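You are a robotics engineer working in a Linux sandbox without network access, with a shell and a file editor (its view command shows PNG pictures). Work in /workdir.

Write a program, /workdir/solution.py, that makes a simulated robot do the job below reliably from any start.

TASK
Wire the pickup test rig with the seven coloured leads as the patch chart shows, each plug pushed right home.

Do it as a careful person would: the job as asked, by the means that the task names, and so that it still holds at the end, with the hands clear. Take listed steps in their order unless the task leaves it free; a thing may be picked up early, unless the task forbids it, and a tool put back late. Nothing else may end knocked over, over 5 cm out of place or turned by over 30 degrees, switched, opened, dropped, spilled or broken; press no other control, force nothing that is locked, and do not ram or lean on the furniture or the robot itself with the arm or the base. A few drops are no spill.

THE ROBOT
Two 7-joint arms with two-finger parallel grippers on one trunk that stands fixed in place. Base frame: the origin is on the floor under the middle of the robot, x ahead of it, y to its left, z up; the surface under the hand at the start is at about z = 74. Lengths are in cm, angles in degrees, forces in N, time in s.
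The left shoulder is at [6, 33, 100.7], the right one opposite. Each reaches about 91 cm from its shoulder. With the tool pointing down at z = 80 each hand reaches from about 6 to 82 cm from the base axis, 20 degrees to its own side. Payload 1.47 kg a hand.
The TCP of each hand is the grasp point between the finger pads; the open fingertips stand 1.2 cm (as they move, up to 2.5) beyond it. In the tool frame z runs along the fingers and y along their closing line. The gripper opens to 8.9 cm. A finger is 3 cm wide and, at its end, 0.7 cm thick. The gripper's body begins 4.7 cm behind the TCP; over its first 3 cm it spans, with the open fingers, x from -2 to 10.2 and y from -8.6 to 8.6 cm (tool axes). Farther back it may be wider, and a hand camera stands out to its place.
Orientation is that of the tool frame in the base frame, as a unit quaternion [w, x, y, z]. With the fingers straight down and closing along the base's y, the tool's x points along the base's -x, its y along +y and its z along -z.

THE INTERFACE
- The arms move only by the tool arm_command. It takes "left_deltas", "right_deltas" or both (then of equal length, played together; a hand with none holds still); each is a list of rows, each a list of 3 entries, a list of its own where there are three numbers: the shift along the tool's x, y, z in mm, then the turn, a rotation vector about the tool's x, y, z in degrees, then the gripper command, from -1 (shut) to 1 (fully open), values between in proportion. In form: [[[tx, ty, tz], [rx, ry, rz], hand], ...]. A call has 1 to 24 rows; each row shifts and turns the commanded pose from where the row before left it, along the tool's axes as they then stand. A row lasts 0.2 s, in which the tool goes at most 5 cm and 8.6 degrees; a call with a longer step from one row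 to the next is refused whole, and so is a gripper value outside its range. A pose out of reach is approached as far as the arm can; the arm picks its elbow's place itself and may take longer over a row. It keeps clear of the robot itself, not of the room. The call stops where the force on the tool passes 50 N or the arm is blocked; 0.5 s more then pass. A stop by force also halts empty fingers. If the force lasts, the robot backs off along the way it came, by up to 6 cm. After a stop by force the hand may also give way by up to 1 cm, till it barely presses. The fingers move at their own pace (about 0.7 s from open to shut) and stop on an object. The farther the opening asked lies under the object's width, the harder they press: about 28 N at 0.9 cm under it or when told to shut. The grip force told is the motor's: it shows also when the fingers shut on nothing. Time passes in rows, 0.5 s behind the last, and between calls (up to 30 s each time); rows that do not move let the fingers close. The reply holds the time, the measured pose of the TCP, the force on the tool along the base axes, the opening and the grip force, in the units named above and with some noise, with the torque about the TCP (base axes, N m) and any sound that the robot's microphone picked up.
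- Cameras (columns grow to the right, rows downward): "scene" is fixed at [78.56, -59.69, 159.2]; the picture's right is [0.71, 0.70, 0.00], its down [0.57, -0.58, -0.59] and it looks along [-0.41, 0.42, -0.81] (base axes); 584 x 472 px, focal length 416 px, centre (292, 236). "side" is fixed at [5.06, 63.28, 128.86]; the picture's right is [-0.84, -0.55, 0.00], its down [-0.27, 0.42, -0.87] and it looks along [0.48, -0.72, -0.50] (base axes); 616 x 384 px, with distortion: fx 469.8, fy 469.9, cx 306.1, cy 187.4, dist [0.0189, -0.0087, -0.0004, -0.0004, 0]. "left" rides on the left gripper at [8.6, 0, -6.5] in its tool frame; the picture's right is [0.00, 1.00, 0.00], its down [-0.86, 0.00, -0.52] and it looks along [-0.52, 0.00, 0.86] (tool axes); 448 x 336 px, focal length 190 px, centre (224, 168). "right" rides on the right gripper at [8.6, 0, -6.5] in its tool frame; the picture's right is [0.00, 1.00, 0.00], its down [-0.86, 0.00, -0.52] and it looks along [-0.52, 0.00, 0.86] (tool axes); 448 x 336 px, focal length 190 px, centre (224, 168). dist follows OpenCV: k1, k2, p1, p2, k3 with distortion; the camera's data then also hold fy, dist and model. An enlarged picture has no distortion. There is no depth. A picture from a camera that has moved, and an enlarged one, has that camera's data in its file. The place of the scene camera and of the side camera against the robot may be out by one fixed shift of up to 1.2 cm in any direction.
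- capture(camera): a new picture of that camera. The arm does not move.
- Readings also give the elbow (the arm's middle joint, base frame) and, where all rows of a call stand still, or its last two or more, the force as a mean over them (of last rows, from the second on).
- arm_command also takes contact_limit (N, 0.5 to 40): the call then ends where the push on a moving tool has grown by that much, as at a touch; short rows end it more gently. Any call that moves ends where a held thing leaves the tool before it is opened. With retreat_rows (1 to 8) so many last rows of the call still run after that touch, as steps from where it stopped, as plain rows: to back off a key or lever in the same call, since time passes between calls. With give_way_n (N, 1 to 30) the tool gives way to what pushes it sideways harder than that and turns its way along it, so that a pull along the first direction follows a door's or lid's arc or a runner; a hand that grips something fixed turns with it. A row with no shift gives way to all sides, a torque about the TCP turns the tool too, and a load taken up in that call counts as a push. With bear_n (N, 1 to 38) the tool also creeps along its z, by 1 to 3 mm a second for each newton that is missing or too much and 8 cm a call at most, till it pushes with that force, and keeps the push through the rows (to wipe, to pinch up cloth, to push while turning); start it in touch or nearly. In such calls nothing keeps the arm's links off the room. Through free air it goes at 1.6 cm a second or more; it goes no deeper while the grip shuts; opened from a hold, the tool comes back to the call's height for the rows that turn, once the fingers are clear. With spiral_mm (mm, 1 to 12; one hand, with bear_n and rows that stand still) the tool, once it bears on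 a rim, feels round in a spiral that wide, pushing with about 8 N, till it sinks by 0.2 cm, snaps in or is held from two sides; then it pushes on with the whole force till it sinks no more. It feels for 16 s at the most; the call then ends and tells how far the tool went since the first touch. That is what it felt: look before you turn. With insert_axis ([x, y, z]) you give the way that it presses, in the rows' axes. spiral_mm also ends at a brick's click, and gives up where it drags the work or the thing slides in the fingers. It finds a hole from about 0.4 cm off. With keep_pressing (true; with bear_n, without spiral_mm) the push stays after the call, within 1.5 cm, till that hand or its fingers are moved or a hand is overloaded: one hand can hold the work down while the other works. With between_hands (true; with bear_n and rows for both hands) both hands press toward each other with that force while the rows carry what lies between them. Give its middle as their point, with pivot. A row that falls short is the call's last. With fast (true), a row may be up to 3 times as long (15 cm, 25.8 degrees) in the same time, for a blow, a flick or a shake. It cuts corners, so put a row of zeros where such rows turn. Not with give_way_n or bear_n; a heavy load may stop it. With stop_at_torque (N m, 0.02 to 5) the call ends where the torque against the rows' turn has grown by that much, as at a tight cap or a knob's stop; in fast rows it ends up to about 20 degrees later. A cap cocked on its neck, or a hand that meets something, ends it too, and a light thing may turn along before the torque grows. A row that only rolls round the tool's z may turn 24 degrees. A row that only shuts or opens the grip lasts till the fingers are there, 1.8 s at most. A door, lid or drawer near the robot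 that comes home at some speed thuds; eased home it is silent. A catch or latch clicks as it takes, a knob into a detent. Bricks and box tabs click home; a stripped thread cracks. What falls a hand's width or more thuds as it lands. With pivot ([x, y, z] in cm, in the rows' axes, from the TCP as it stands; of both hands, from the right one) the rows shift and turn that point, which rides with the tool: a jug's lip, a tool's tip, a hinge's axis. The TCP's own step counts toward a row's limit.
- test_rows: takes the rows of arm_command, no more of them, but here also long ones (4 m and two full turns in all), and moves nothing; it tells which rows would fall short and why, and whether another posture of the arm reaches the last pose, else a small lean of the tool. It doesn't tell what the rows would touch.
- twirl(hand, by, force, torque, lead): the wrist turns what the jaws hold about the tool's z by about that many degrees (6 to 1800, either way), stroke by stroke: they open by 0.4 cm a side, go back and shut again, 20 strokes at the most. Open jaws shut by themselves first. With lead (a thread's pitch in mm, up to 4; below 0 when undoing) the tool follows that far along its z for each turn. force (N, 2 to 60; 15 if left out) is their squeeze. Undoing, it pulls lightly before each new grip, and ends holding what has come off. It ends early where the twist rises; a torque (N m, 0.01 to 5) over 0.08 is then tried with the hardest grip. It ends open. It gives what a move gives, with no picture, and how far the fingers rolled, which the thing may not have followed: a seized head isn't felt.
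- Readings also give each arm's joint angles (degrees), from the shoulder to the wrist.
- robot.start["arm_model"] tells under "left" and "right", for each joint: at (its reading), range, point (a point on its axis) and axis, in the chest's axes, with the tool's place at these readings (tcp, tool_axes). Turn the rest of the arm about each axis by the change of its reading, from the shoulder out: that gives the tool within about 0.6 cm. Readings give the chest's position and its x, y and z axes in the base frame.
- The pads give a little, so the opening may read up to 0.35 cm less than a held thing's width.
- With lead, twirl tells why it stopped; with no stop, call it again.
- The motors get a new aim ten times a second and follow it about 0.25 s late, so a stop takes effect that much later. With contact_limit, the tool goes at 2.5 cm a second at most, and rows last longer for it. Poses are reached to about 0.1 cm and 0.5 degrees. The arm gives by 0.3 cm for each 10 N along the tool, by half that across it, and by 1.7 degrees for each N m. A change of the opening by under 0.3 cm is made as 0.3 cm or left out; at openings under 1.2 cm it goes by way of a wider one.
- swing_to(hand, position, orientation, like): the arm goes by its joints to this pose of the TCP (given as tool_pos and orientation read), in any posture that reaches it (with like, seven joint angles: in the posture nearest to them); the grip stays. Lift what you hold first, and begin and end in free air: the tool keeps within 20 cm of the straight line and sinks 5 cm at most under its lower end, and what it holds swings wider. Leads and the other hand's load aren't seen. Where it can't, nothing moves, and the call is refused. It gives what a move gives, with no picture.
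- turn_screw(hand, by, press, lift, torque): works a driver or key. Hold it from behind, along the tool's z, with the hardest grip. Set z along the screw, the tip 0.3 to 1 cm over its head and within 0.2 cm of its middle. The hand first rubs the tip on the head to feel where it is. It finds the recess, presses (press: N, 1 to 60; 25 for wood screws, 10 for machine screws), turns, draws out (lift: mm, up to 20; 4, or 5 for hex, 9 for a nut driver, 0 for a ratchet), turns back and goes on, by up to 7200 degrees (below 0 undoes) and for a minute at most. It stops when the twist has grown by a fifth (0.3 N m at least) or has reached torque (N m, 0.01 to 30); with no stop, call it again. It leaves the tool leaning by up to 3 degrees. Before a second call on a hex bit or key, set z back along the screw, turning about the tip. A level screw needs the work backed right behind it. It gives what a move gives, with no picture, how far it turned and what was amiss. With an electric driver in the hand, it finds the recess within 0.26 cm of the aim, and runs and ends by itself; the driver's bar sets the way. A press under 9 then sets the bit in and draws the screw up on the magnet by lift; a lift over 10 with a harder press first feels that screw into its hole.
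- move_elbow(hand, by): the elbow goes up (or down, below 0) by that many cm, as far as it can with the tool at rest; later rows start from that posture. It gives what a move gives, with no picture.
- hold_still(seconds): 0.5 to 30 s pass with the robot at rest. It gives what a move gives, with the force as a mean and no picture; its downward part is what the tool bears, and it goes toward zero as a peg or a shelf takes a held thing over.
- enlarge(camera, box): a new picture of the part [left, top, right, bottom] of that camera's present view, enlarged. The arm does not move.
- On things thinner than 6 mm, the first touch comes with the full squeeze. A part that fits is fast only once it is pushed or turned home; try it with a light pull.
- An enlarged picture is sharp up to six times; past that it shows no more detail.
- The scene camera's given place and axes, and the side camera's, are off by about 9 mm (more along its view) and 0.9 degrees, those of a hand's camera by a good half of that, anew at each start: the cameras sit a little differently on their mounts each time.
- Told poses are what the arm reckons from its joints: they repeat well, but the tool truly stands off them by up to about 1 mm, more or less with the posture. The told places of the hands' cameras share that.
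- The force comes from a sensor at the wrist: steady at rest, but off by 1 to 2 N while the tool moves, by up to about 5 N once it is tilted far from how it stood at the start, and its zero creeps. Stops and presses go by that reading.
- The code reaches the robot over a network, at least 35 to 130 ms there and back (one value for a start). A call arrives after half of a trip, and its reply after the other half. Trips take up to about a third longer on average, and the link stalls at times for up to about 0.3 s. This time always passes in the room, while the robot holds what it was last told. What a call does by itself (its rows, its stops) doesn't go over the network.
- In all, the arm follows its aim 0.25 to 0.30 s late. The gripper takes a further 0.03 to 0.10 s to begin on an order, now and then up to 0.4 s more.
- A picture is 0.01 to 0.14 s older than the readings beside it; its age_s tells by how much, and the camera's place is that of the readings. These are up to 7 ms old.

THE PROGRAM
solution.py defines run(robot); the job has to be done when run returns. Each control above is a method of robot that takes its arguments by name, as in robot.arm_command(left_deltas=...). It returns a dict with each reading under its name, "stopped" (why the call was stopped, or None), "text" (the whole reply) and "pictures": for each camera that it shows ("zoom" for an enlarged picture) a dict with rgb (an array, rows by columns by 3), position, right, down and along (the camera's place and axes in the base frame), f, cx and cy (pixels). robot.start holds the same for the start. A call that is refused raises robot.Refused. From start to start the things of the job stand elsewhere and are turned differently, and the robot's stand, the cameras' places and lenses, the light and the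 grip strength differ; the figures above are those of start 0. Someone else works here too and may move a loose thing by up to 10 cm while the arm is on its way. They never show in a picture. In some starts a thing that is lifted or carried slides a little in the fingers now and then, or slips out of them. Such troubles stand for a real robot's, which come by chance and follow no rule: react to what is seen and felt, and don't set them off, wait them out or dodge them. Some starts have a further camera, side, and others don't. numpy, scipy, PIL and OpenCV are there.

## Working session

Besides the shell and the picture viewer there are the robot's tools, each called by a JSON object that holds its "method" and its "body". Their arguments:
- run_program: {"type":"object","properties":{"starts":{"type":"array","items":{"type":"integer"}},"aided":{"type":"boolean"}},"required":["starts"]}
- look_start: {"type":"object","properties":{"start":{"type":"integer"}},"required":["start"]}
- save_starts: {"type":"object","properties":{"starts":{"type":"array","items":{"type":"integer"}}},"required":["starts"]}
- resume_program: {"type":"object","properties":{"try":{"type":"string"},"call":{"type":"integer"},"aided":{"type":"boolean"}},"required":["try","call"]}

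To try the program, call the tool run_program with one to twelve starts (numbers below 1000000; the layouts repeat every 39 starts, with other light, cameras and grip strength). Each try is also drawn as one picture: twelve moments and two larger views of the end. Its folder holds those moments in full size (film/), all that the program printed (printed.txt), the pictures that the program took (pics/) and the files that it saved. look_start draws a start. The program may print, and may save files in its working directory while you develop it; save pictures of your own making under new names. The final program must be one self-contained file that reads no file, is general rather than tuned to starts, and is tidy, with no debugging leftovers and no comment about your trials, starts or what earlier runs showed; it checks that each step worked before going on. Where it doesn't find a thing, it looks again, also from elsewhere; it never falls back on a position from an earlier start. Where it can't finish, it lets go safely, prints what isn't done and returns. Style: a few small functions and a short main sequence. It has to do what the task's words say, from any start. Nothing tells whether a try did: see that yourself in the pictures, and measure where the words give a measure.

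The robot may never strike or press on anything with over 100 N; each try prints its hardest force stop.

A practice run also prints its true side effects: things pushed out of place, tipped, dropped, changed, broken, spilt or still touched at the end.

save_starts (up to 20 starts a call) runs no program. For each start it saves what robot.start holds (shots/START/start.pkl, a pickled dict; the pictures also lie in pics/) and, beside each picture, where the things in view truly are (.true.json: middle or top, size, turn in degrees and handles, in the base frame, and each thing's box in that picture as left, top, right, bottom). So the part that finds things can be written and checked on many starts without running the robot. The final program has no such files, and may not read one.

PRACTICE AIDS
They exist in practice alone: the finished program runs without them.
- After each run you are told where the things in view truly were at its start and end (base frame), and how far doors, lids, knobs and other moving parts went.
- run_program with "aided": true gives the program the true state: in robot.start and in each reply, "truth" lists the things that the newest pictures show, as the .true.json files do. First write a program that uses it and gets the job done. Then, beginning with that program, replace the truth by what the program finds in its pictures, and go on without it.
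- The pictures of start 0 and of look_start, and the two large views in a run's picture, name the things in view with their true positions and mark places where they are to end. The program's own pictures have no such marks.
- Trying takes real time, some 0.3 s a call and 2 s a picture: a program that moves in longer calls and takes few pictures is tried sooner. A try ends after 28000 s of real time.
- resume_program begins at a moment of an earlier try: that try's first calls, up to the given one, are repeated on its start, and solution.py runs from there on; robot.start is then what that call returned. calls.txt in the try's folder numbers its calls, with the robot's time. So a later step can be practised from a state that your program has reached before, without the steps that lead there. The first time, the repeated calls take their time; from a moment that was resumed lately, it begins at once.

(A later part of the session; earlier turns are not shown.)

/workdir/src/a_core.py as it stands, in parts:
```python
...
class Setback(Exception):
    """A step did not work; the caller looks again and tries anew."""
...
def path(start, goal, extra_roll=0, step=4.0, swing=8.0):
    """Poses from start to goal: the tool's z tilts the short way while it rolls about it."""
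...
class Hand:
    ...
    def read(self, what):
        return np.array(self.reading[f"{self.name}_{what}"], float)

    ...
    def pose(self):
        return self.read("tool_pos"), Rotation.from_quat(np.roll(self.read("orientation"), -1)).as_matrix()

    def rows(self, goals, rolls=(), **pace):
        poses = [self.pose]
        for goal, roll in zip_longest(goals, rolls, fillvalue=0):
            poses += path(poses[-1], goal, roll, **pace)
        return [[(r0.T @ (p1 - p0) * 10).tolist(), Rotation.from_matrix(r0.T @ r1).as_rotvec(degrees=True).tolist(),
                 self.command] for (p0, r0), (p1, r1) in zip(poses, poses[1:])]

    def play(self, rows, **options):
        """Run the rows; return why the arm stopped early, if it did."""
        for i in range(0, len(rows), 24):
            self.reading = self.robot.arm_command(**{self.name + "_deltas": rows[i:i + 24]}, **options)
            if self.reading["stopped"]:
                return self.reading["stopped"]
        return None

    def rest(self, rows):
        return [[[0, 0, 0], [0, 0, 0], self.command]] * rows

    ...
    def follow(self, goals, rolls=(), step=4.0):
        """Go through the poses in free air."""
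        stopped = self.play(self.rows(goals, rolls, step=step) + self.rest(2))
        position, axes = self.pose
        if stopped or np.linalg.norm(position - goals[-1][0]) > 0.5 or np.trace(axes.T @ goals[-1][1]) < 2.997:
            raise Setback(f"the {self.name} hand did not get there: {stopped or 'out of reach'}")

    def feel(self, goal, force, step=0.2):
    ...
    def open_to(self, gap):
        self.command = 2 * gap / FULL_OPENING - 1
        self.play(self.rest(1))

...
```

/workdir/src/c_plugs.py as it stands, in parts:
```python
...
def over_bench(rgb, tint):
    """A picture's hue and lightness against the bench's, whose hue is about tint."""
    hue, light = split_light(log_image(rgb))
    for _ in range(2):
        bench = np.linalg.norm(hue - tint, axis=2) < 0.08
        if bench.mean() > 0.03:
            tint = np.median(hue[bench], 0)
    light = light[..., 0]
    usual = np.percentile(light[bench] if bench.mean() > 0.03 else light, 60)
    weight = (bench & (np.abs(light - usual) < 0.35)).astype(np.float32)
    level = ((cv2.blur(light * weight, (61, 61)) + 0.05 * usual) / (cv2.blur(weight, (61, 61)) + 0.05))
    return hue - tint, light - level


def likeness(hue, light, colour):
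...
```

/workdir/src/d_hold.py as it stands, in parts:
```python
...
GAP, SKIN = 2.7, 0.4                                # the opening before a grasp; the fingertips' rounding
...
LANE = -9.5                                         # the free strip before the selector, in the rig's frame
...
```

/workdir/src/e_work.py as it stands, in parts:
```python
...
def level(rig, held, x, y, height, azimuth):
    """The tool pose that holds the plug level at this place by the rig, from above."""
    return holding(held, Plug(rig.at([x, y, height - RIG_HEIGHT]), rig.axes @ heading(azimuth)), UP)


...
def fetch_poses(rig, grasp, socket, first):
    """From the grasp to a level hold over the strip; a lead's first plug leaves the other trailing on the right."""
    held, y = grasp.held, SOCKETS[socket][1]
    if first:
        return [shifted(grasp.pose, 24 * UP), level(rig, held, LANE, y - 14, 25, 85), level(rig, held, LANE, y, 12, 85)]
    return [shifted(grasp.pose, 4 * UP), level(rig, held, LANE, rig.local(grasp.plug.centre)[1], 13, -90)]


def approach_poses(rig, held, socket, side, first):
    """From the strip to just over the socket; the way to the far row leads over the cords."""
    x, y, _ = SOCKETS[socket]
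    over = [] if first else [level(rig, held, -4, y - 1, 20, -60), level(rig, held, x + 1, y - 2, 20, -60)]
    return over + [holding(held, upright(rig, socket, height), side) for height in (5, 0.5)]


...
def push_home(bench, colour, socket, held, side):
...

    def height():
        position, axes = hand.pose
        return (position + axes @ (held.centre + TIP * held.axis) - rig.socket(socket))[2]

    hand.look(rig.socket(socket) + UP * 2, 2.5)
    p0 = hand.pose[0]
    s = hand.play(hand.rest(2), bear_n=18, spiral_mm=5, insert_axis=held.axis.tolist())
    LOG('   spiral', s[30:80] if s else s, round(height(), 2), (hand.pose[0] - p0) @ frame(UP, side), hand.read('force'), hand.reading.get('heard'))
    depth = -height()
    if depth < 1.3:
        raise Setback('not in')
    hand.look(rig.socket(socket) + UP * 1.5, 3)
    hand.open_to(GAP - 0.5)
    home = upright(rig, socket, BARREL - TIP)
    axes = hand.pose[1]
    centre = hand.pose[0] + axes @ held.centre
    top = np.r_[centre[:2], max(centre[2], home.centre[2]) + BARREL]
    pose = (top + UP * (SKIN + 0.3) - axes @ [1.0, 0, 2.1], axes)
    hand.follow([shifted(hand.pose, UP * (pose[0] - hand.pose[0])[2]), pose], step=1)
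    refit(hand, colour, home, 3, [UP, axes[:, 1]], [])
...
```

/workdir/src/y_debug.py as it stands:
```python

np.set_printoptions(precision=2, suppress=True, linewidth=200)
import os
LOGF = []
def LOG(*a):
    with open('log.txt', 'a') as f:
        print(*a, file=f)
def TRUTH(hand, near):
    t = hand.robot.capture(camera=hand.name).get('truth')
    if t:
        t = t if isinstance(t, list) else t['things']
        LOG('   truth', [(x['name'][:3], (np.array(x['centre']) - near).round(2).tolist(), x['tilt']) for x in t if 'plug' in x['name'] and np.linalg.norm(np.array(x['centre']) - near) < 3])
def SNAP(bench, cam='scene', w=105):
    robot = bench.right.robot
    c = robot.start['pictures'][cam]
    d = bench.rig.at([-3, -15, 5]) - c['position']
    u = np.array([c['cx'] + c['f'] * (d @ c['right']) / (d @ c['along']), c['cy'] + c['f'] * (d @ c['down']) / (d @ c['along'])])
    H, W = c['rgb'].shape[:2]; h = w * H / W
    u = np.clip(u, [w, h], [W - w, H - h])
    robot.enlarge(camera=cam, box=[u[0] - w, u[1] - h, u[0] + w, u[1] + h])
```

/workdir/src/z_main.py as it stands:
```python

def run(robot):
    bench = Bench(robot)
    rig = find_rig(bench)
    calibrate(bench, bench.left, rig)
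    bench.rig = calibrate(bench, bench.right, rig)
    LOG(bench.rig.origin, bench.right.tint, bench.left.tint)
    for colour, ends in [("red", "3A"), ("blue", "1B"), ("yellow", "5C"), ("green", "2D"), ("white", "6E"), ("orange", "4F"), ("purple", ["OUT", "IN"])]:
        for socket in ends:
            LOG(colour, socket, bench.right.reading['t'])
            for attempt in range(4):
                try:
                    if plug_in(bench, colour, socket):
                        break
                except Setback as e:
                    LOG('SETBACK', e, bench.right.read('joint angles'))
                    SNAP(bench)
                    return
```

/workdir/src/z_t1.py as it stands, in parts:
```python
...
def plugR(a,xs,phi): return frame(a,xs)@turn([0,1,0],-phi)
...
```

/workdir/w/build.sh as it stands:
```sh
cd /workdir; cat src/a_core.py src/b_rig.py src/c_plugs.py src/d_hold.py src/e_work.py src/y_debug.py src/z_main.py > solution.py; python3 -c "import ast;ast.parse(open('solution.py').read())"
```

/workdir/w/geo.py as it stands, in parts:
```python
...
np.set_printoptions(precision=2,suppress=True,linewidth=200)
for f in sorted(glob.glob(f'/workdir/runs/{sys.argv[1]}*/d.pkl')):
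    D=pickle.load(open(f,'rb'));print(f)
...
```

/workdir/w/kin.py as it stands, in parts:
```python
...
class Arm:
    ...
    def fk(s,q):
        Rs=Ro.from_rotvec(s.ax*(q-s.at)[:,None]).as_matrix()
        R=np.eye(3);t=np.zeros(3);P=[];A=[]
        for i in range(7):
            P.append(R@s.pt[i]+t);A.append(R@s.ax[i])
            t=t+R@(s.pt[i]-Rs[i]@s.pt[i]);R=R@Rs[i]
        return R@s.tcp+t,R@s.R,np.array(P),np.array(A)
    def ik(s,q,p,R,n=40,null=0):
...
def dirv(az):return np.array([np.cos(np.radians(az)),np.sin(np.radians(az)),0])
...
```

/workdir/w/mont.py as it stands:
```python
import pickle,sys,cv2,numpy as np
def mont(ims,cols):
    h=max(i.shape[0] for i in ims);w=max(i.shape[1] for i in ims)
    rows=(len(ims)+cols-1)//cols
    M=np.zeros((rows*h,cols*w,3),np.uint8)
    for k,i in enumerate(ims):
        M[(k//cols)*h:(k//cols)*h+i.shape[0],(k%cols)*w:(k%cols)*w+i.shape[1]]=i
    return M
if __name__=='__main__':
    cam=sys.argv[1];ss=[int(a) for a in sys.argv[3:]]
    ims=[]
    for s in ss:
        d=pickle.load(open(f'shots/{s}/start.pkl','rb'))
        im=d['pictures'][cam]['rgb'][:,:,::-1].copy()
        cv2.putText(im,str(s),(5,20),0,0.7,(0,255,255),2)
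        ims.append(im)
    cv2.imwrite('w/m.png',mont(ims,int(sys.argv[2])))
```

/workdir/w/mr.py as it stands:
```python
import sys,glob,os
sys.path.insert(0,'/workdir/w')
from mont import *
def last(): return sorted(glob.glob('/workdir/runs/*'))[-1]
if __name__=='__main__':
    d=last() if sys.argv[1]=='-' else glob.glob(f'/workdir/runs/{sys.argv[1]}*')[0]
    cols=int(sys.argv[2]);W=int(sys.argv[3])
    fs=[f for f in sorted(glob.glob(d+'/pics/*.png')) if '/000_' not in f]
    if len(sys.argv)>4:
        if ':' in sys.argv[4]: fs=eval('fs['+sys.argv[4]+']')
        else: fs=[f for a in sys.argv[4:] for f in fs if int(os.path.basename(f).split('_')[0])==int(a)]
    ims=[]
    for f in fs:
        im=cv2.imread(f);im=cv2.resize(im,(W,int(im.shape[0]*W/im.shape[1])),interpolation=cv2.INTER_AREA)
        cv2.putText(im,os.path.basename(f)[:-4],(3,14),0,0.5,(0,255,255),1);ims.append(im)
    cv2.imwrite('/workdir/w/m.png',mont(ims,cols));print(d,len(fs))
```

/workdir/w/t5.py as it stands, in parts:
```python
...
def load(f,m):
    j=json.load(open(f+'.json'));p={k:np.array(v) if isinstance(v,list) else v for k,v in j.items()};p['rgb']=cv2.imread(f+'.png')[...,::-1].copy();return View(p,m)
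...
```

{"method": "run_program", "body": {"starts": [0], "aided": true}}

```text
start 0: the program ran to its end; ended at 148 s after 108 calls; force stops 0; side effects: none; picture: runs/013_start0/film.png
truly, at the start (base frame, cm): green patch lead middle [30.7, 19.5, 74.4]; green plug middle [39.1, 24.6, 74.7], turned -70.0 degrees; green plug middle [40.3, 21.8, 74.7], turned -67.0 degrees; red patch lead middle [32.6, 14.9, 74.3]; red plug middle [42.6, 15.8, 74.7], turned -93.0 degrees; red plug middle [41.8, 11.8, 74.7], turned -96.0 degrees; white patch lead middle [60.1, 26.1, 74.3]; white plug middle [50.8, 29.5, 74.7], turned 82.0 degrees; white plug middle [50.2, 25.4, 74.7], turned 82.0 degrees; purple patch lead middle [65.8, 11.5, 74.3]; purple plug middle [57.4, 16.9, 74.7], turned 69.0 degrees; purple plug middle [55.9, 12.9, 74.7], turned 69.0 degrees; blue patch lead middle [26.7, -38.1, 74.3]; blue plug middle [33.6, -31.0, 74.7], turned -56.0 degrees; blue plug middle [35.9, -34.5, 74.7], turned -56.0 degrees; orange patch lead middle [38.1, -50.1, 74.3]
truly, at the end (base frame, cm): green patch lead middle [31.0, 19.1, 74.3]; green plug middle [39.2, 24.5, 74.7], turned -70.0 degrees; green plug middle [40.6, 21.6, 74.7], turned -64.0 degrees; red patch lead middle [39.7, -12.7, 77.6]; red plug middle [43.0, -6.3, 78.1], turned 81.0 degrees; red plug middle [38.6, -26.5, 74.7], turned -176.0 degrees; white patch lead middle [60.1, 26.1, 74.3]; white plug middle [50.8, 29.5, 74.7], turned 82.0 degrees; white plug middle [50.2, 25.4, 74.7], turned 82.0 degrees; purple patch lead middle [65.8, 11.5, 74.3]; purple plug middle [57.4, 16.9, 74.7], turned 69.0 degrees; purple plug middle [55.9, 12.9, 74.7], turned 69.0 degrees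; blue patch lead middle [26.7, -38.1, 74.3]; blue plug middle [33.6, -31.0, 74.7], turned -56.0 degrees; blue plug middle [35.9, -34.5, 74.7], turned -56.0 degrees; orange patch lead middle [38.1, -50.1, 74.3]
```

```bash
cd /workdir && cat $(ls -d runs/* | tail -1)/log.txt | cut -c1-220
```

```text
[42.87  3.51 77.85] [ 0.18  0.03 -0.21] [ 0.16  0.04 -0.2 ]
red 3 63.6
   found red 0.05 [41.62 15.76 74.66] [ 1.   -0.04 -0.02]
   found red 0.05 [40.83 11.77 74.65] [ 0.99 -0.11 -0.02]
   found green 0.09 [39.3  21.29 74.67] [ 0.92  0.39 -0.02]
   found green 0.09 [38.14 24.14 74.68] [ 0.94  0.34 -0.03]
   found white 0.2 [51.2  25.13 74.79] [-0.99  0.13  0.01]
   found red 0.05 [41.61 15.77 74.69] [ 1.   -0.04 -0.04]
   found red 0.05 [40.83 11.79 74.68] [ 0.99 -0.11 -0.01]
 take 0.7 [-1.17 12.27 -3.11] [ 1.   -0.04 -0.  ] [ 0.82 -0.03 -0.57] [-0.52  0.    2.65] 165
   refit 0.04 [-0.    0.09 -0.07] [ 0. -0. -0.]
   refit 0.12 [ 0.    0.1  -0.19] [ 0.  0. -0.]
   spiral  it sank and bears again, or is held from two side -2.44 [ 0.38 -0.28 -3.12] [ 0.5  0.1 -6.4] None
   refit 0.47 [-0.    0.11 -0.19] [0. 0. 0.]
   truth [('red', [0.07, 0.19, 1.05], 1)]
   press None [-0.02  0.13 -0.82] [-2.7 -5.7 20.2] 0.65 snap
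   refit 0.18 [0.   0.13 0.21] [0. 0. 0.]
   truth [('red', [0.07, 0.19, 0.25], 1)]
SETBACK the right hand did not get there: out of reach [ 99.8  -2.5 -46.4 144.3 -67.4  43.2 -57.9]
```

```bash
cd /workdir && python3 w/mr.py - 5 360 '-10:'
```

```text
/workdir/runs/013_start0 10
```

View /workdir/w/m.png

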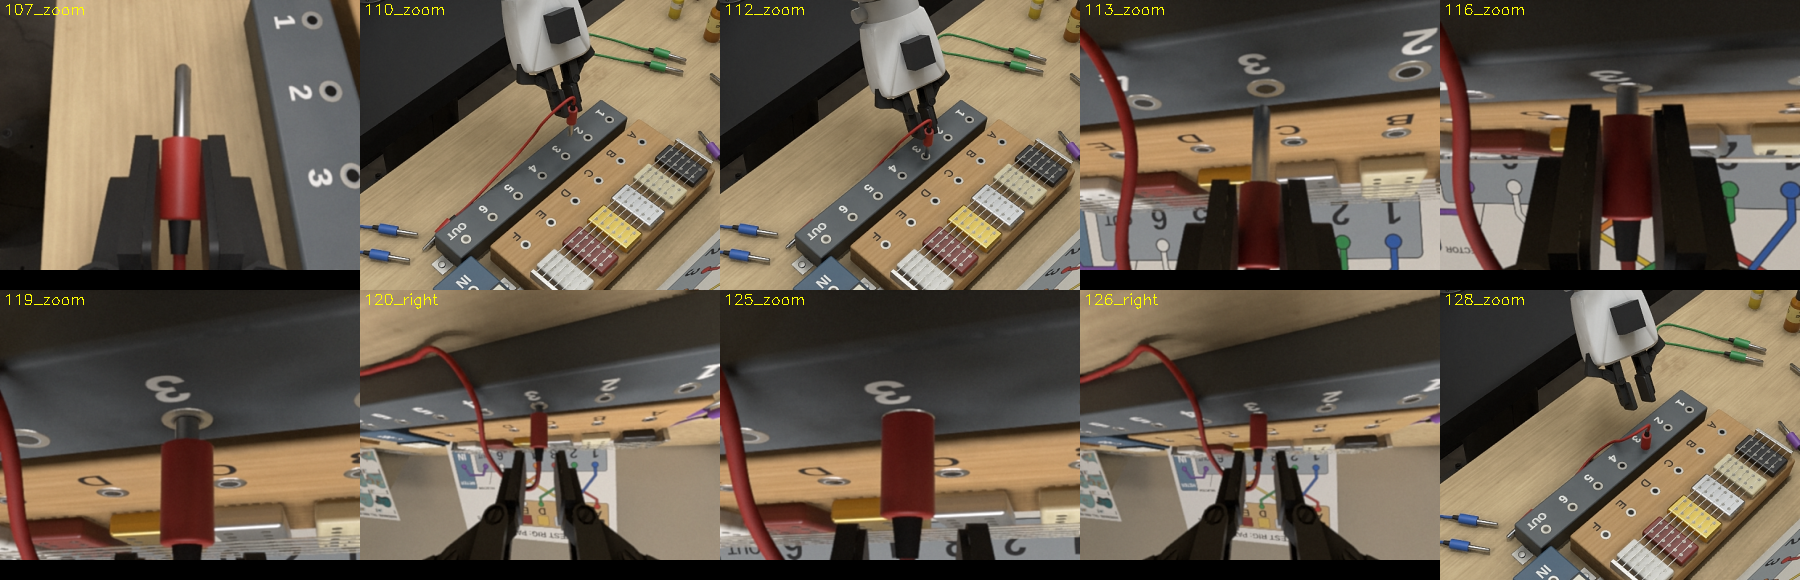

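```bash
cd /workdir && python3 - <<'E'
s=open('src/a_core.py').read()
s=s.replace('''        position, axes = self.pose
        if stopped or np.linalg.norm(position - goals[-1][0]) > 0.5 or np.trace(axes.T @ goals[-1][1]) < 2.997:
            raise Setback(f"the {self.name} hand did not get there: {stopped or 'out of reach'}")
''','''        for _ in range(2):
            position, axes = self.pose
            if not stopped and np.linalg.norm(position - goals[-1][0]) < 0.15 and np.trace(axes.T @ goals[-1][1]) > 2.9997:
                return
            LOG('   off', (position - goals[-1][0]), np.degrees(Rotation.from_matrix(axes.T @ goals[-1][1]).magnitude()).round(1), stopped, self.read('joint angles'))
            if stopped or np.linalg.norm(position - goals[-1][0]) > 2:
                break
            stopped = self.play(self.rows(goals[-1:], step=1) + self.rest(2))
        if stopped or np.linalg.norm(self.pose[0] - goals[-1][0]) > 0.5:
            raise Setback(f"the {self.name} hand did not get there: {stopped or 'out of reach'}")
''')
open('src/a_core.py','w').write(s)
s=open('src/e_work.py').read()
s=s.replace("level(rig, held, LANE, y - 14, 25, 85), level(rig, held, LANE, y, 12, 85)","level(rig, held, LANE - 1.5, y - 9, 25, 70), level(rig, held, LANE - 1, y - 1, 12, 85)")
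s=s.replace("for height in (5, 0.5)]","for height in (3 if first else 6, 0.5)]")
s=s.replace('''hand.reading.get('heard'))
    hand.open_to(GAP - 0.5)
''','''hand.reading.get('heard'))
    p0 = hand.pose[0]
    hand.play(hand.rest(3)); LOG('   rest', hand.pose[0] - p0, hand.read('force'))
    hand.open_to(GAP - 0.5); LOG('   open', hand.pose[0] - p0, hand.read('force'))
''')
open('src/e_work.py','w').write(s)
E
sh w/build.sh
```

```text
(no output)
```

{"method": "run_program", "body": {"starts": [0], "aided": true}}

```text
start 0: the program ran to its end; ended at 518 s after 448 calls; force stops 0; side effects: none; picture: runs/014_start0/film.png
truly, at the start (base frame, cm): green patch lead middle [30.7, 19.5, 74.4]; green plug middle [39.1, 24.6, 74.7], turned -70.0 degrees; green plug middle [40.3, 21.8, 74.7], turned -67.0 degrees; red patch lead middle [32.6, 14.9, 74.3]; red plug middle [42.6, 15.8, 74.7], turned -93.0 degrees; red plug middle [41.8, 11.8, 74.7], turned -96.0 degrees; white patch lead middle [60.1, 26.1, 74.3]; white plug middle [50.8, 29.5, 74.7], turned 82.0 degrees; white plug middle [50.2, 25.4, 74.7], turned 82.0 degrees; purple patch lead middle [65.8, 11.5, 74.3]; purple plug middle [57.4, 16.9, 74.7], turned 69.0 degrees; purple plug middle [55.9, 12.9, 74.7], turned 69.0 degrees; blue patch lead middle [26.7, -38.1, 74.3]; blue plug middle [33.6, -31.0, 74.7], turned -56.0 degrees; blue plug middle [35.9, -34.5, 74.7], turned -56.0 degrees; orange patch lead middle [38.1, -50.1, 74.3]
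truly, at the end (base frame, cm): green patch lead middle [30.8, 19.4, 74.3]; green plug middle [39.3, 24.2, 74.7], turned -72.0 degrees; green plug middle [40.4, 21.5, 74.7], turned -67.0 degrees; red patch lead middle [46.5, 0.4, 81.1]; red plug middle [43.0, -6.2, 78.1], turned 68.0 degrees; red plug middle [49.2, 3.8, 78.1], turned 132.0 degrees; white patch lead middle [60.1, 26.1, 74.3]; white plug middle [50.8, 29.5, 74.7], turned 82.0 degrees; white plug middle [50.2, 25.4, 74.7], turned 82.0 degrees; purple patch lead middle [65.8, 11.5, 74.3]; purple plug middle [57.4, 16.9, 74.7], turned 69.0 degrees; purple plug middle [55.9, 12.9, 74.7], turned 69.0 degrees; blue patch lead middle [33.4, 2.0, 79.8]; blue plug middle [22.2, -1.3, 69.2], turned -74.0 degrees; blue plug middle [43.0, 3.7, 78.1], turned 157.0 degrees; orange patch lead middle [38.1, -50.1, 74.3]
```

```bash
cd /workdir && tail -n +10 $(ls -d runs/* | tail -1)/log.txt | cut -c1-200
```

```text
   found white 0.21 [51.16 25.15 74.85] [-0.99  0.13  0.03]
   found red 0.05 [41.6  15.78 74.71] [ 1.   -0.04 -0.02]
   found red 0.05 [40.8  11.79 74.74] [ 0.99 -0.11 -0.03]
 take 0.7 [-1.1  12.28 -3.11] [ 1.   -0.04 -0.  ] [ 0.82 -0.04 -0.57] [-0.52  0.    2.65] 166
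   off [0.22 0.04 0.03] 0.2 None [ 50.1  36.6  29.6 111.8 -87.9  69.  138.4]
   refit 0.04 [-0.    0.06 -0.09] [ 0.   -0.01 -0.  ]
   refit 0.11 [-0.    0.04 -0.  ] [-0.01  0.   -0.  ]
   spiral  it sank and bears again, or is held from two side -3.26 [ 0.38 -0.18 -4.07] [ 1.4  1.2 -0.4] snap
   refit 0.15 [-0.    0.1   0.31] [0. 0. 0.]
   truth [('red', [0.1, 0.19, 0.15], 1)]
   press None [ 0.09  0.13 -0.02] [-4.2 -4.2 19.5] 0.61 None
   rest [0. 0. 0.] [-4.3 -4.1 19.5]
   open [-0.04 -0.02  0.01] [ 0.9 -0.5 -1.1]
   refit 0.19 [0.   0.15 0.27] [0. 0. 0.]
   truth [('red', [0.1, 0.29, 0.15], 1)]
   off [ 0.01 -0.09 -0.8 ] 0.5 None [ 154.4   12.7 -102.4  146.8  -57.6   31.4  -63.4]
red A 155.4
   found red 0.05 [ 35.91 -11.33  76.08] [-0.86  0.21 -0.47]
   found red 0.28 [43.11 -6.29 79.19] [ 0.06 -0.04 -1.  ]
 take 0.1 [ -7.04 -14.78  -1.86] [-0.86  0.21 -0.47] [-0.41  0.3  -0.86] [-0.03  0.    2.3 ] -89
   refit 0.06 [ 0.04 -0.06  0.1 ] [ 0.  0. -0.]
   refit 0.08 [-0.    0.16  0.45] [-0.  0. -0.]
   spiral  it sank and bears again, or is held from two side -2.9 [-0.2   0.1  -3.36] [ 3.2  0.8 -5.6] None
   off [0.03 0.01 0.39] 0.4 None [ 80.5  32.2 -54.8 117.9  82.3  55.5  64.5]
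   refit 0.22 [ 0.   -0.11 -0.25] [0. 0. 0.]
   truth [('red', [0.19, 0.13, 0.75], 0)]
   press None [ 0.05  0.   -0.57] [-6.5 -4.  20. ] 0.71 snap
   rest [0. 0. 0.] [-6.5 -3.9 19.9]
   open [-0.05 -0.03  0.  ] [ 0.1 -0.4 -0.1]
   refit 0.24 [ 0.   -0.1   0.28] [0. 0. 0.]
   truth [('red', [0.19, 0.23, 0.15], 0)]
   off [ 0.    0.05 -1.12] 0.7 None [ 81.   26.6 -57.6 120.9  76.7  55.   64.9]
blue 1 219.0
   off [ 0.01 -0.08  0.13] 0.2 None [-77.4  20.6 152.2 137.  -50.8  81.9  86.4]
   found purple 0.06 [56.88 12.46 74.66] [-0.93  0.36  0.  ]
   found purple 0.07 [58.37 16.39 74.65] [-0.93  0.36  0.01]
   off [-0.24 -0.12  0.18] 0.4 None [-124.7   89.1  149.   134.9  -59.3  100.7   30.2]
   off [ 0.04 -0.05 -0.18] 0.4 None [ 46.2 -66.9  -0.3 169.8 -44.7  70.5  51.3]
   found blue 0.1 [ 32.71 -31.68  74.78] [ 0.83  0.56 -0.03]
   found blue 0.1 [ 35.05 -35.16  74.79] [ 0.83  0.56 -0.02]
   found orange 0.1 [ 47.19 -48.71  74.72] [ 1.   -0.07 -0.03]
   found orange 0.13 [ 46.94 -52.92  74.7 ] [ 1.   -0.07 -0.02]
   found blue 0.07 [ 32.77 -31.65  74.74] [ 0.83  0.56 -0.03]
   found blue 0.08 [ 35.12 -35.13  74.74] [ 0.83  0.55 -0.03]
 relay right -0.2 [1. 0. 0.] [-0.  0. -1.]
   refit 0.07 [ 0.03 -0.03 -0.04] [-0.01  0.01 -0.  ]
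   off [-0.19  0.03 -0.03] 0.3 None [ 45.4  18.4   9.1 128.9  -5.   32.8 -22.3]
   found blue 0.09 [33.21  5.31 74.75] [-0.1   0.99 -0.07]
 relay right -0.2 [1. 0. 0.] [-0. -0. -1.]
   refit 0.06 [-0.08 -0.03  0.05] [ 0.  0. -0.]
   off [-0.03  0.12 -0.08] 0.4 None [ 75.5  12.9   6.7 110.4 -41.9  79.3  90.6]
   found blue 0.08 [32.92  5.03 74.67] [ 0.75  0.66 -0.04]
 take 0.7 [-9.88  1.61 -3.11] [ 0.75  0.66 -0.  ] [ 0.61  0.54 -0.57] [-0.52  0.    2.65] 166
   refit 0.07 [-0.    0.08 -0.04] [ 0. -0. -0.]
   refit 0.08 [-0.02  0.05 -0.13] [-0.03  0.   -0.  ]
   spiral  it sank and bears again, or is held from two side -2.24 [ 0.21 -0.07 -2.88] [ 0.8 -0.8 -0.4] None
   refit 0.29 [ 0.   -0.09 -0.58] [0. 0. 0.]
   truth [('blu', [0.19, 0.19, 1.15], 1)]
   press None [-0.01  0.04 -1.05] [-3.  -2.7 19.3] 0.65 snap
   rest [0.01 0.   0.  ] [-3.  -2.8 19.2]
   open [ 0.03  0.11 -0.03] [ 0.1  0.6 -2.3]
   refit 0.2 [-0.   -0.06  0.27] [0. 0. 0.]
   truth [('blu', [0.19, 0.19, 0.15], 1)]
   off [-0.   -0.17 -1.04] 0.8 None [ 109.8   58.9  -72.5   94.3 -153.2  -47.2   56.5]
blue B 405.7
   found blue 0.37 [42.67  3.58 79.18] [ 0.03 -0.03 -1.  ]
   off [0.07 0.03 0.14] 0.5 None [  93.1   23.7 -155.9  113.5 -143.6  -71.2  120. ]
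   found yellow 0.07 [ 62.49 -41.19  74.8 ] [-1.    0.01  0.03]
   found yellow 0.08 [ 62.49 -45.37  74.74] [-1.    0.01  0.03]
   off [-0.18  0.01  0.15] 0.2 None [ -55.3  -59.3   79.4   91.6 -135.7  -74.4  160.5]
   off [2.13 1.59 2.56] 15.9 None [ -50.4  -15.2    1.3  144.4 -135.2  -74.1   56. ]
SETBACK the right hand did not get there: out of reach [ -50.4  -15.2    1.3  144.4 -135.2  -74.1   56. ]
```

```bash
cd /workdir && cat > w/ms.py <<'E'
# montage of scene-camera snaps (and optionally others) of a run: ms.py RUN cols width slice [all]
import sys,glob,os,json
sys.path.insert(0,'/workdir/w')
from mont import *
d=sorted(glob.glob('/workdir/runs/*'))[-1] if sys.argv[1]=='-' else sorted(glob.glob(f'/workdir/runs/{sys.argv[1]}*'))[0]
cols=int(sys.argv[2]);W=int(sys.argv[3])
sc=np.array(json.load(open(d+'/pics/000_scene.json'))['position'])
fs=sorted([f for f in glob.glob(d+'/pics/*.png') if '/000_' not in f],key=lambda f:int(os.path.basename(f).split('_')[0]))
if len(sys.argv)<6:fs=[f for f in fs if np.linalg.norm(np.array(json.load(open(f[:-3]+'json')).get('position',sc))-sc)<1] 
n=len(fs);fs=eval('fs['+sys.argv[4]+']');ims=[]
for f in fs:
    im=cv2.imread(f);im=cv2.resize(im,(W,int(im.shape[0]*W/im.shape[1])),interpolation=cv2.INTER_AREA)
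    cv2.putText(im,os.path.basename(f)[:-4],(3,14),0,0.5,(0,255,255),1);ims.append(im)
cv2.imwrite('/workdir/w/m.png',mont(ims,cols));print(d,n)
E
python3 w/ms.py - 5 360 :
```

```text
/workdir/runs/014_start0 15
```

View /workdir/w/m.png

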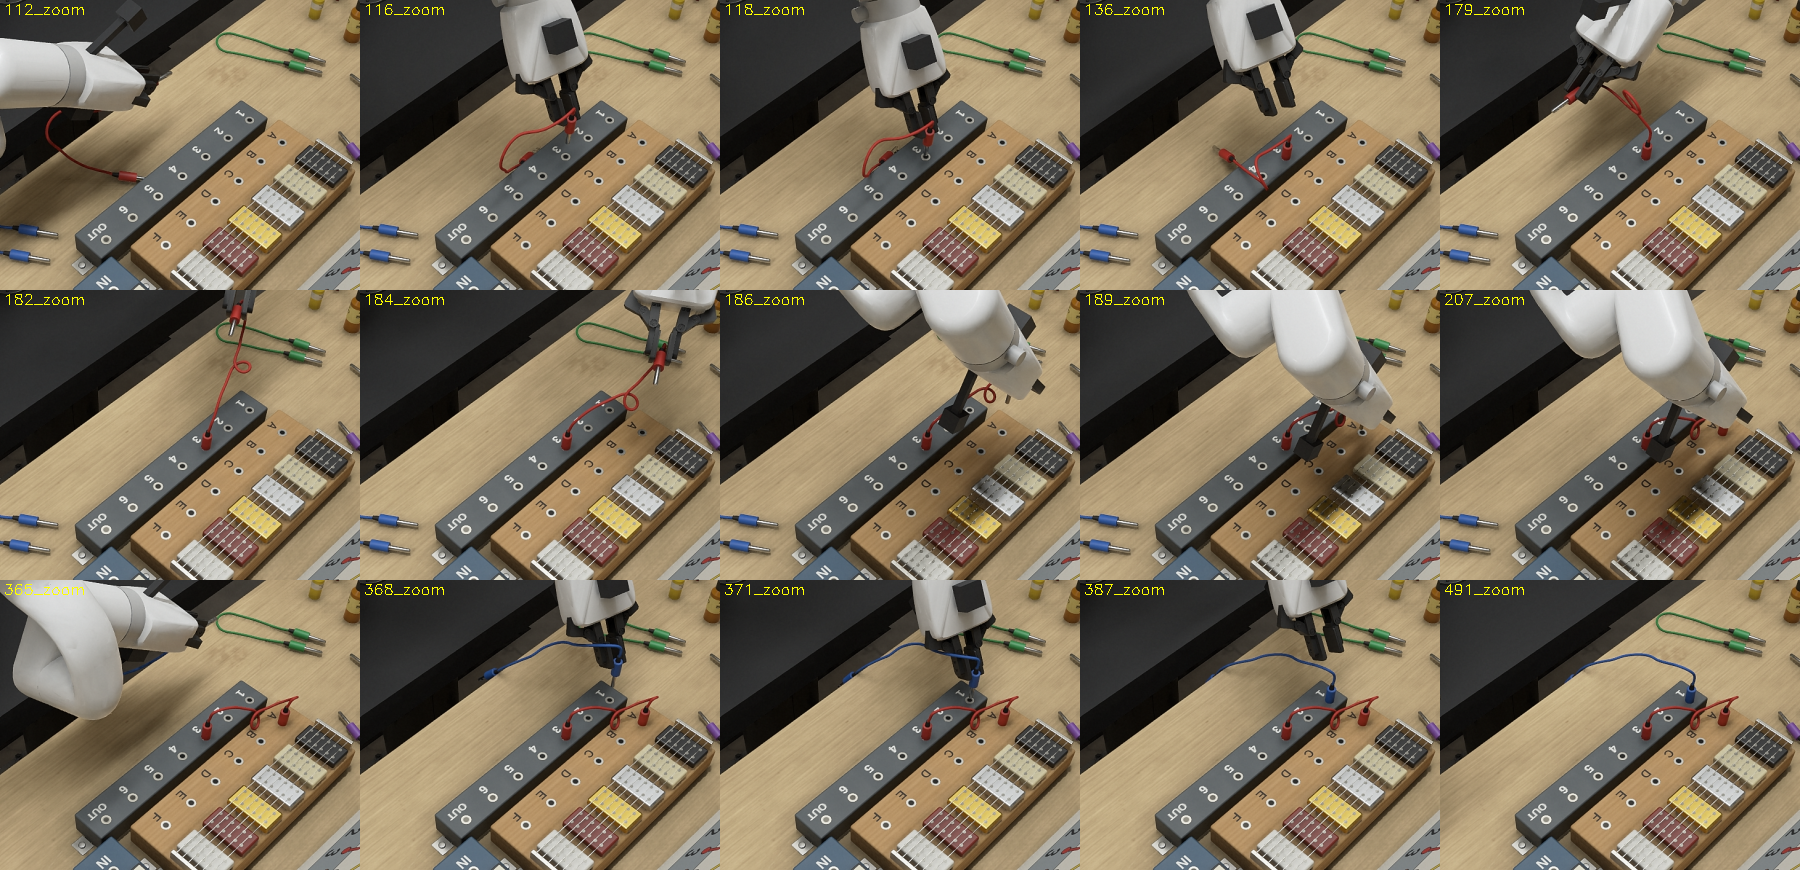

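```bash
cd /workdir/w && cat > t6.py <<'E'
from kin import *
st=pickle.load(open('../shots/0/start.pkl','rb'));A=Arm(st,'right');up=np.array([0,0,1.])
print(np.degrees(A.lim).round().T.tolist(), np.degrees(Arm(st,'left').at).round())
qh=np.radians([0,0,0,120,0,60,-70]);print(A.fk(qh)[0],A.fk(qh)[1].round(2).tolist())
def best(p,R):
    az=np.degrees(np.arctan2(p[1]+33,p[0]-6));out=None
    for j7 in(-120,0,120):
        q=np.radians([az,0,0,110,0,70,j7])
        for k in range(6):
            q[2]*=.3;q,e=A.ik(q,p,R,15)
        if e<.01 and q[5]>0:
            d=np.degrees(q);return '%3d/%3d/%4d'%(d[3],d[5],d[6])
    return '     --     '
print('slanted grasp: J4/J6/J7 by heading',[-90,-60,-30,0,30,60,90])
for x in(29,38,50):
  for y in(22,8,-6,-20,-34,-46):
    print('%2d %3d '%(x,y),' | '.join(best(np.array([x,y,76.])-2*dirv(h),plugR(dirv(h),up,35)) for h in(-90,-60,-30,0,30,60,90)))
print('near insertion by lean',[120,140,160,180,-160,-140,-120])
for x in(39,47,60):
  for y in(22,8,-6,-20,-32):
    print('%2d %3d '%(x,y),' | '.join(best(np.array([x,y,81.])+2*dirv(h),plugR(-up,dirv(h),35)) for h in(120,140,160,180,-160,-140,-120)))
E
python3 t6.py
```

```text
[[-175.0, -116.0, -175.0, -3.0, -175.0, -95.0, -175.0], [175.0, 118.0, 175.0, 181.0, 175.0, 178.0, 175.0]] [  35.   -6.    7.  102.    1.   84. -138.]
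[ 52.4  -33.02  94.92] [[0.34, 0.94, -0.0], [0.94, -0.34, 0.0], [-0.0, -0.0, -1.0]]
slanted grasp: J4/J6/J7 by heading [-90, -60, -30, 0, 30, 60, 90]
29  22       --      |      --      |  66/ 85/ 134 | 101/ 59/ 138 | 119/ 39/ 148 | 122/ 28/ 170 | 122/ 33/-157
29   8   52/111/ 161 |  82/ 91/ 152 | 109/ 72/ 149 | 131/ 56/ 153 | 145/ 45/ 162 |      --      | 145/ 44/-164
29  -6  102/ 88/ 165 | 119/ 76/ 160 | 138/ 64/ 160 | 156/ 55/ 166 | 168/ 49/ 174 |      --      | 160/ 52/-168
29 -20  131/ 74/ 167 | 147/ 66/ 167 | 165/ 38/ 160 |      --      |      --      |      --      | 163/ 57/-170
29 -34  152/ 64/ 169 | 168/ 58/ 173 |      --      |      --      |      --      | 166/ 58/-171 | 150/ 65/-168
29 -46  164/ 41/ 161 |      --      |      --      |      --      | 163/ 57/-170 | 147/ 65/-166 | 132/ 74/-167
38  22       --      |      --      |  61/ 81/ 129 |  97/ 53/ 134 | 112/ 32/ 148 |      --      | 112/ 33/-147
38   8       --      |  74/ 91/ 145 | 105/ 68/ 144 | 127/ 50/ 150 | 129/ 13/ -99 | 139/ 36/-173 | 133/ 44/-156
38  -6   90/ 91/ 158 | 112/ 75/ 154 | 134/ 60/ 156 | 150/ 50/ 163 | 159/ 45/ 175 | 157/ 45/-171 | 146/ 52/-160
38 -20  119/ 77/ 161 | 138/ 65/ 161 | 156/ 56/ 166 | 169/ 50/ 174 |      --      | 163/ 52/-170 | 147/ 59/-162
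38 -34  139/ 67/ 162 | 156/ 58/ 166 | 171/ 52/ 174 |      --      | 170/ 52/-173 | 154/ 57/-165 | 136/ 67/-162
38 -46  147/ 60/ 163 | 163/ 52/ 170 |      --      | 169/ 50/-174 | 156/ 54/-166 | 138/ 64/-160 | 120/ 77/-161
50  22       --      |      --      |  41/ 80/ 117 |  92/ 18/  82 |  97/ 23/ 144 |  95/ 17/-160 |  94/ 36/-132
50   8       --      |  52/ 93/ 133 |  94/ 63/ 136 | 115/ 42/ 144 | 121/ 29/ 165 | 121/ 30/-161 | 113/ 45/-143
50  -6   63/ 98/ 147 |  97/ 74/ 144 | 122/ 55/ 148 | 136/ 42/ 159 |      --      | 137/ 41/-161 | 124/ 53/-149
50 -20   98/ 81/ 151 | 122/ 64/ 151 | 141/ 50/ 158 | 150/ 42/ 171 | 151/ 42/-172 | 142/ 48/-159 | 124/ 61/-151
50 -34  117/ 70/ 152 | 137/ 55/ 156 | 151/ 47/ 165 |      --      | 150/ 46/-165 | 136/ 56/-155 | 115/ 71/-152
50 -46  124/ 62/ 151 | 142/ 49/ 159 | 151/ 42/ 172 | 150/ 42/-171 | 141/ 49/-158 | 122/ 63/-151 |  98/ 81/-151
near insertion by lean [120, 140, 160, 180, -160, -140, -120]
39  22       --      |  60/ 79/ -57 |  83/ 60/ -65 |  98/ 42/ -73 | 108/ 25/ -83 | 113/  7/ -97 |      --     
39   8   91/ 74/ -41 | 105/ 61/ -49 | 118/ 47/ -57 | 128/ 33/ -63 | 133/ 18/ -67 | 130/  2/ -61 | 129/  1/  59
39  -6  123/ 60/ -39 | 134/ 49/ -46 | 144/ 37/ -52 | 150/ 24/ -56 | 149/ 10/ -50 | 142/  0/   4 | 150/ 11/  52
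39 -20  146/ 50/ -41 | 156/ 39/ -48 | 163/ 25/ -53 | 163/ 11/ -49 | 156/  3/  -8 | 162/  9/  45 | 163/ 24/  54
39 -32  160/ 40/ -47 | 168/ 26/ -54 | 168/ 11/ -50 | 161/  3/ -14 | 167/  9/  46 | 168/ 24/  54 | 161/ 38/  48
47  22       --      |  41/ 82/ -66 |  73/ 59/ -72 |  90/ 40/ -82 | 100/ 22/ -94 | 107/  3/-123 | 106/  3/ 125
47   8   79/ 75/ -48 |  96/ 60/ -56 | 110/ 44/ -64 | 119/ 29/ -71 | 124/ 13/ -77 |      --      | 123/  5/  79
47  -6  112/ 60/ -45 | 124/ 47/ -53 | 134/ 34/ -59 | 139/ 19/ -62 | 136/  5/ -55 | 133/  0/  43 | 139/ 14/  62
47 -20  134/ 49/ -47 | 144/ 36/ -53 | 150/ 23/ -56 | 148/  9/ -49 | 141/  1/  12 | 149/ 12/  53 | 149/ 26/  56
47 -32  146/ 39/ -50 | 152/ 25/ -55 | 153/ 11/ -50 | 145/  1/  -6 | 152/  9/  48 | 153/ 23/  55 | 147/ 37/  51
60  22       --      |      --      |  35/ 66/ -90 |  67/ 41/ -99 |  80/ 22/-119 |  86/ 10/-156 |  83/ 16/-175
60   8   37/ 86/ -64 |  72/ 62/ -70 |  90/ 43/ -79 | 101/ 25/ -90 | 107/  6/-112 | 109/  1/ 131 | 106/ 10/-175
60  -6   88/ 63/ -58 | 103/ 47/ -66 | 114/ 30/ -74 | 119/ 14/ -82 |      --      | 119/  4/  87 | 118/ 20/  79
60 -20  110/ 50/ -58 | 121/ 35/ -65 | 127/ 19/ -71 | 126/  3/ -71 |      --      | 128/ 14/  72 | 124/ 30/  67
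60 -32  121/ 40/ -61 | 129/ 25/ -67 | 130/ 10/ -69 |      --      | 130/  8/  69 | 129/ 24/  68 | 122/ 39/  62
```

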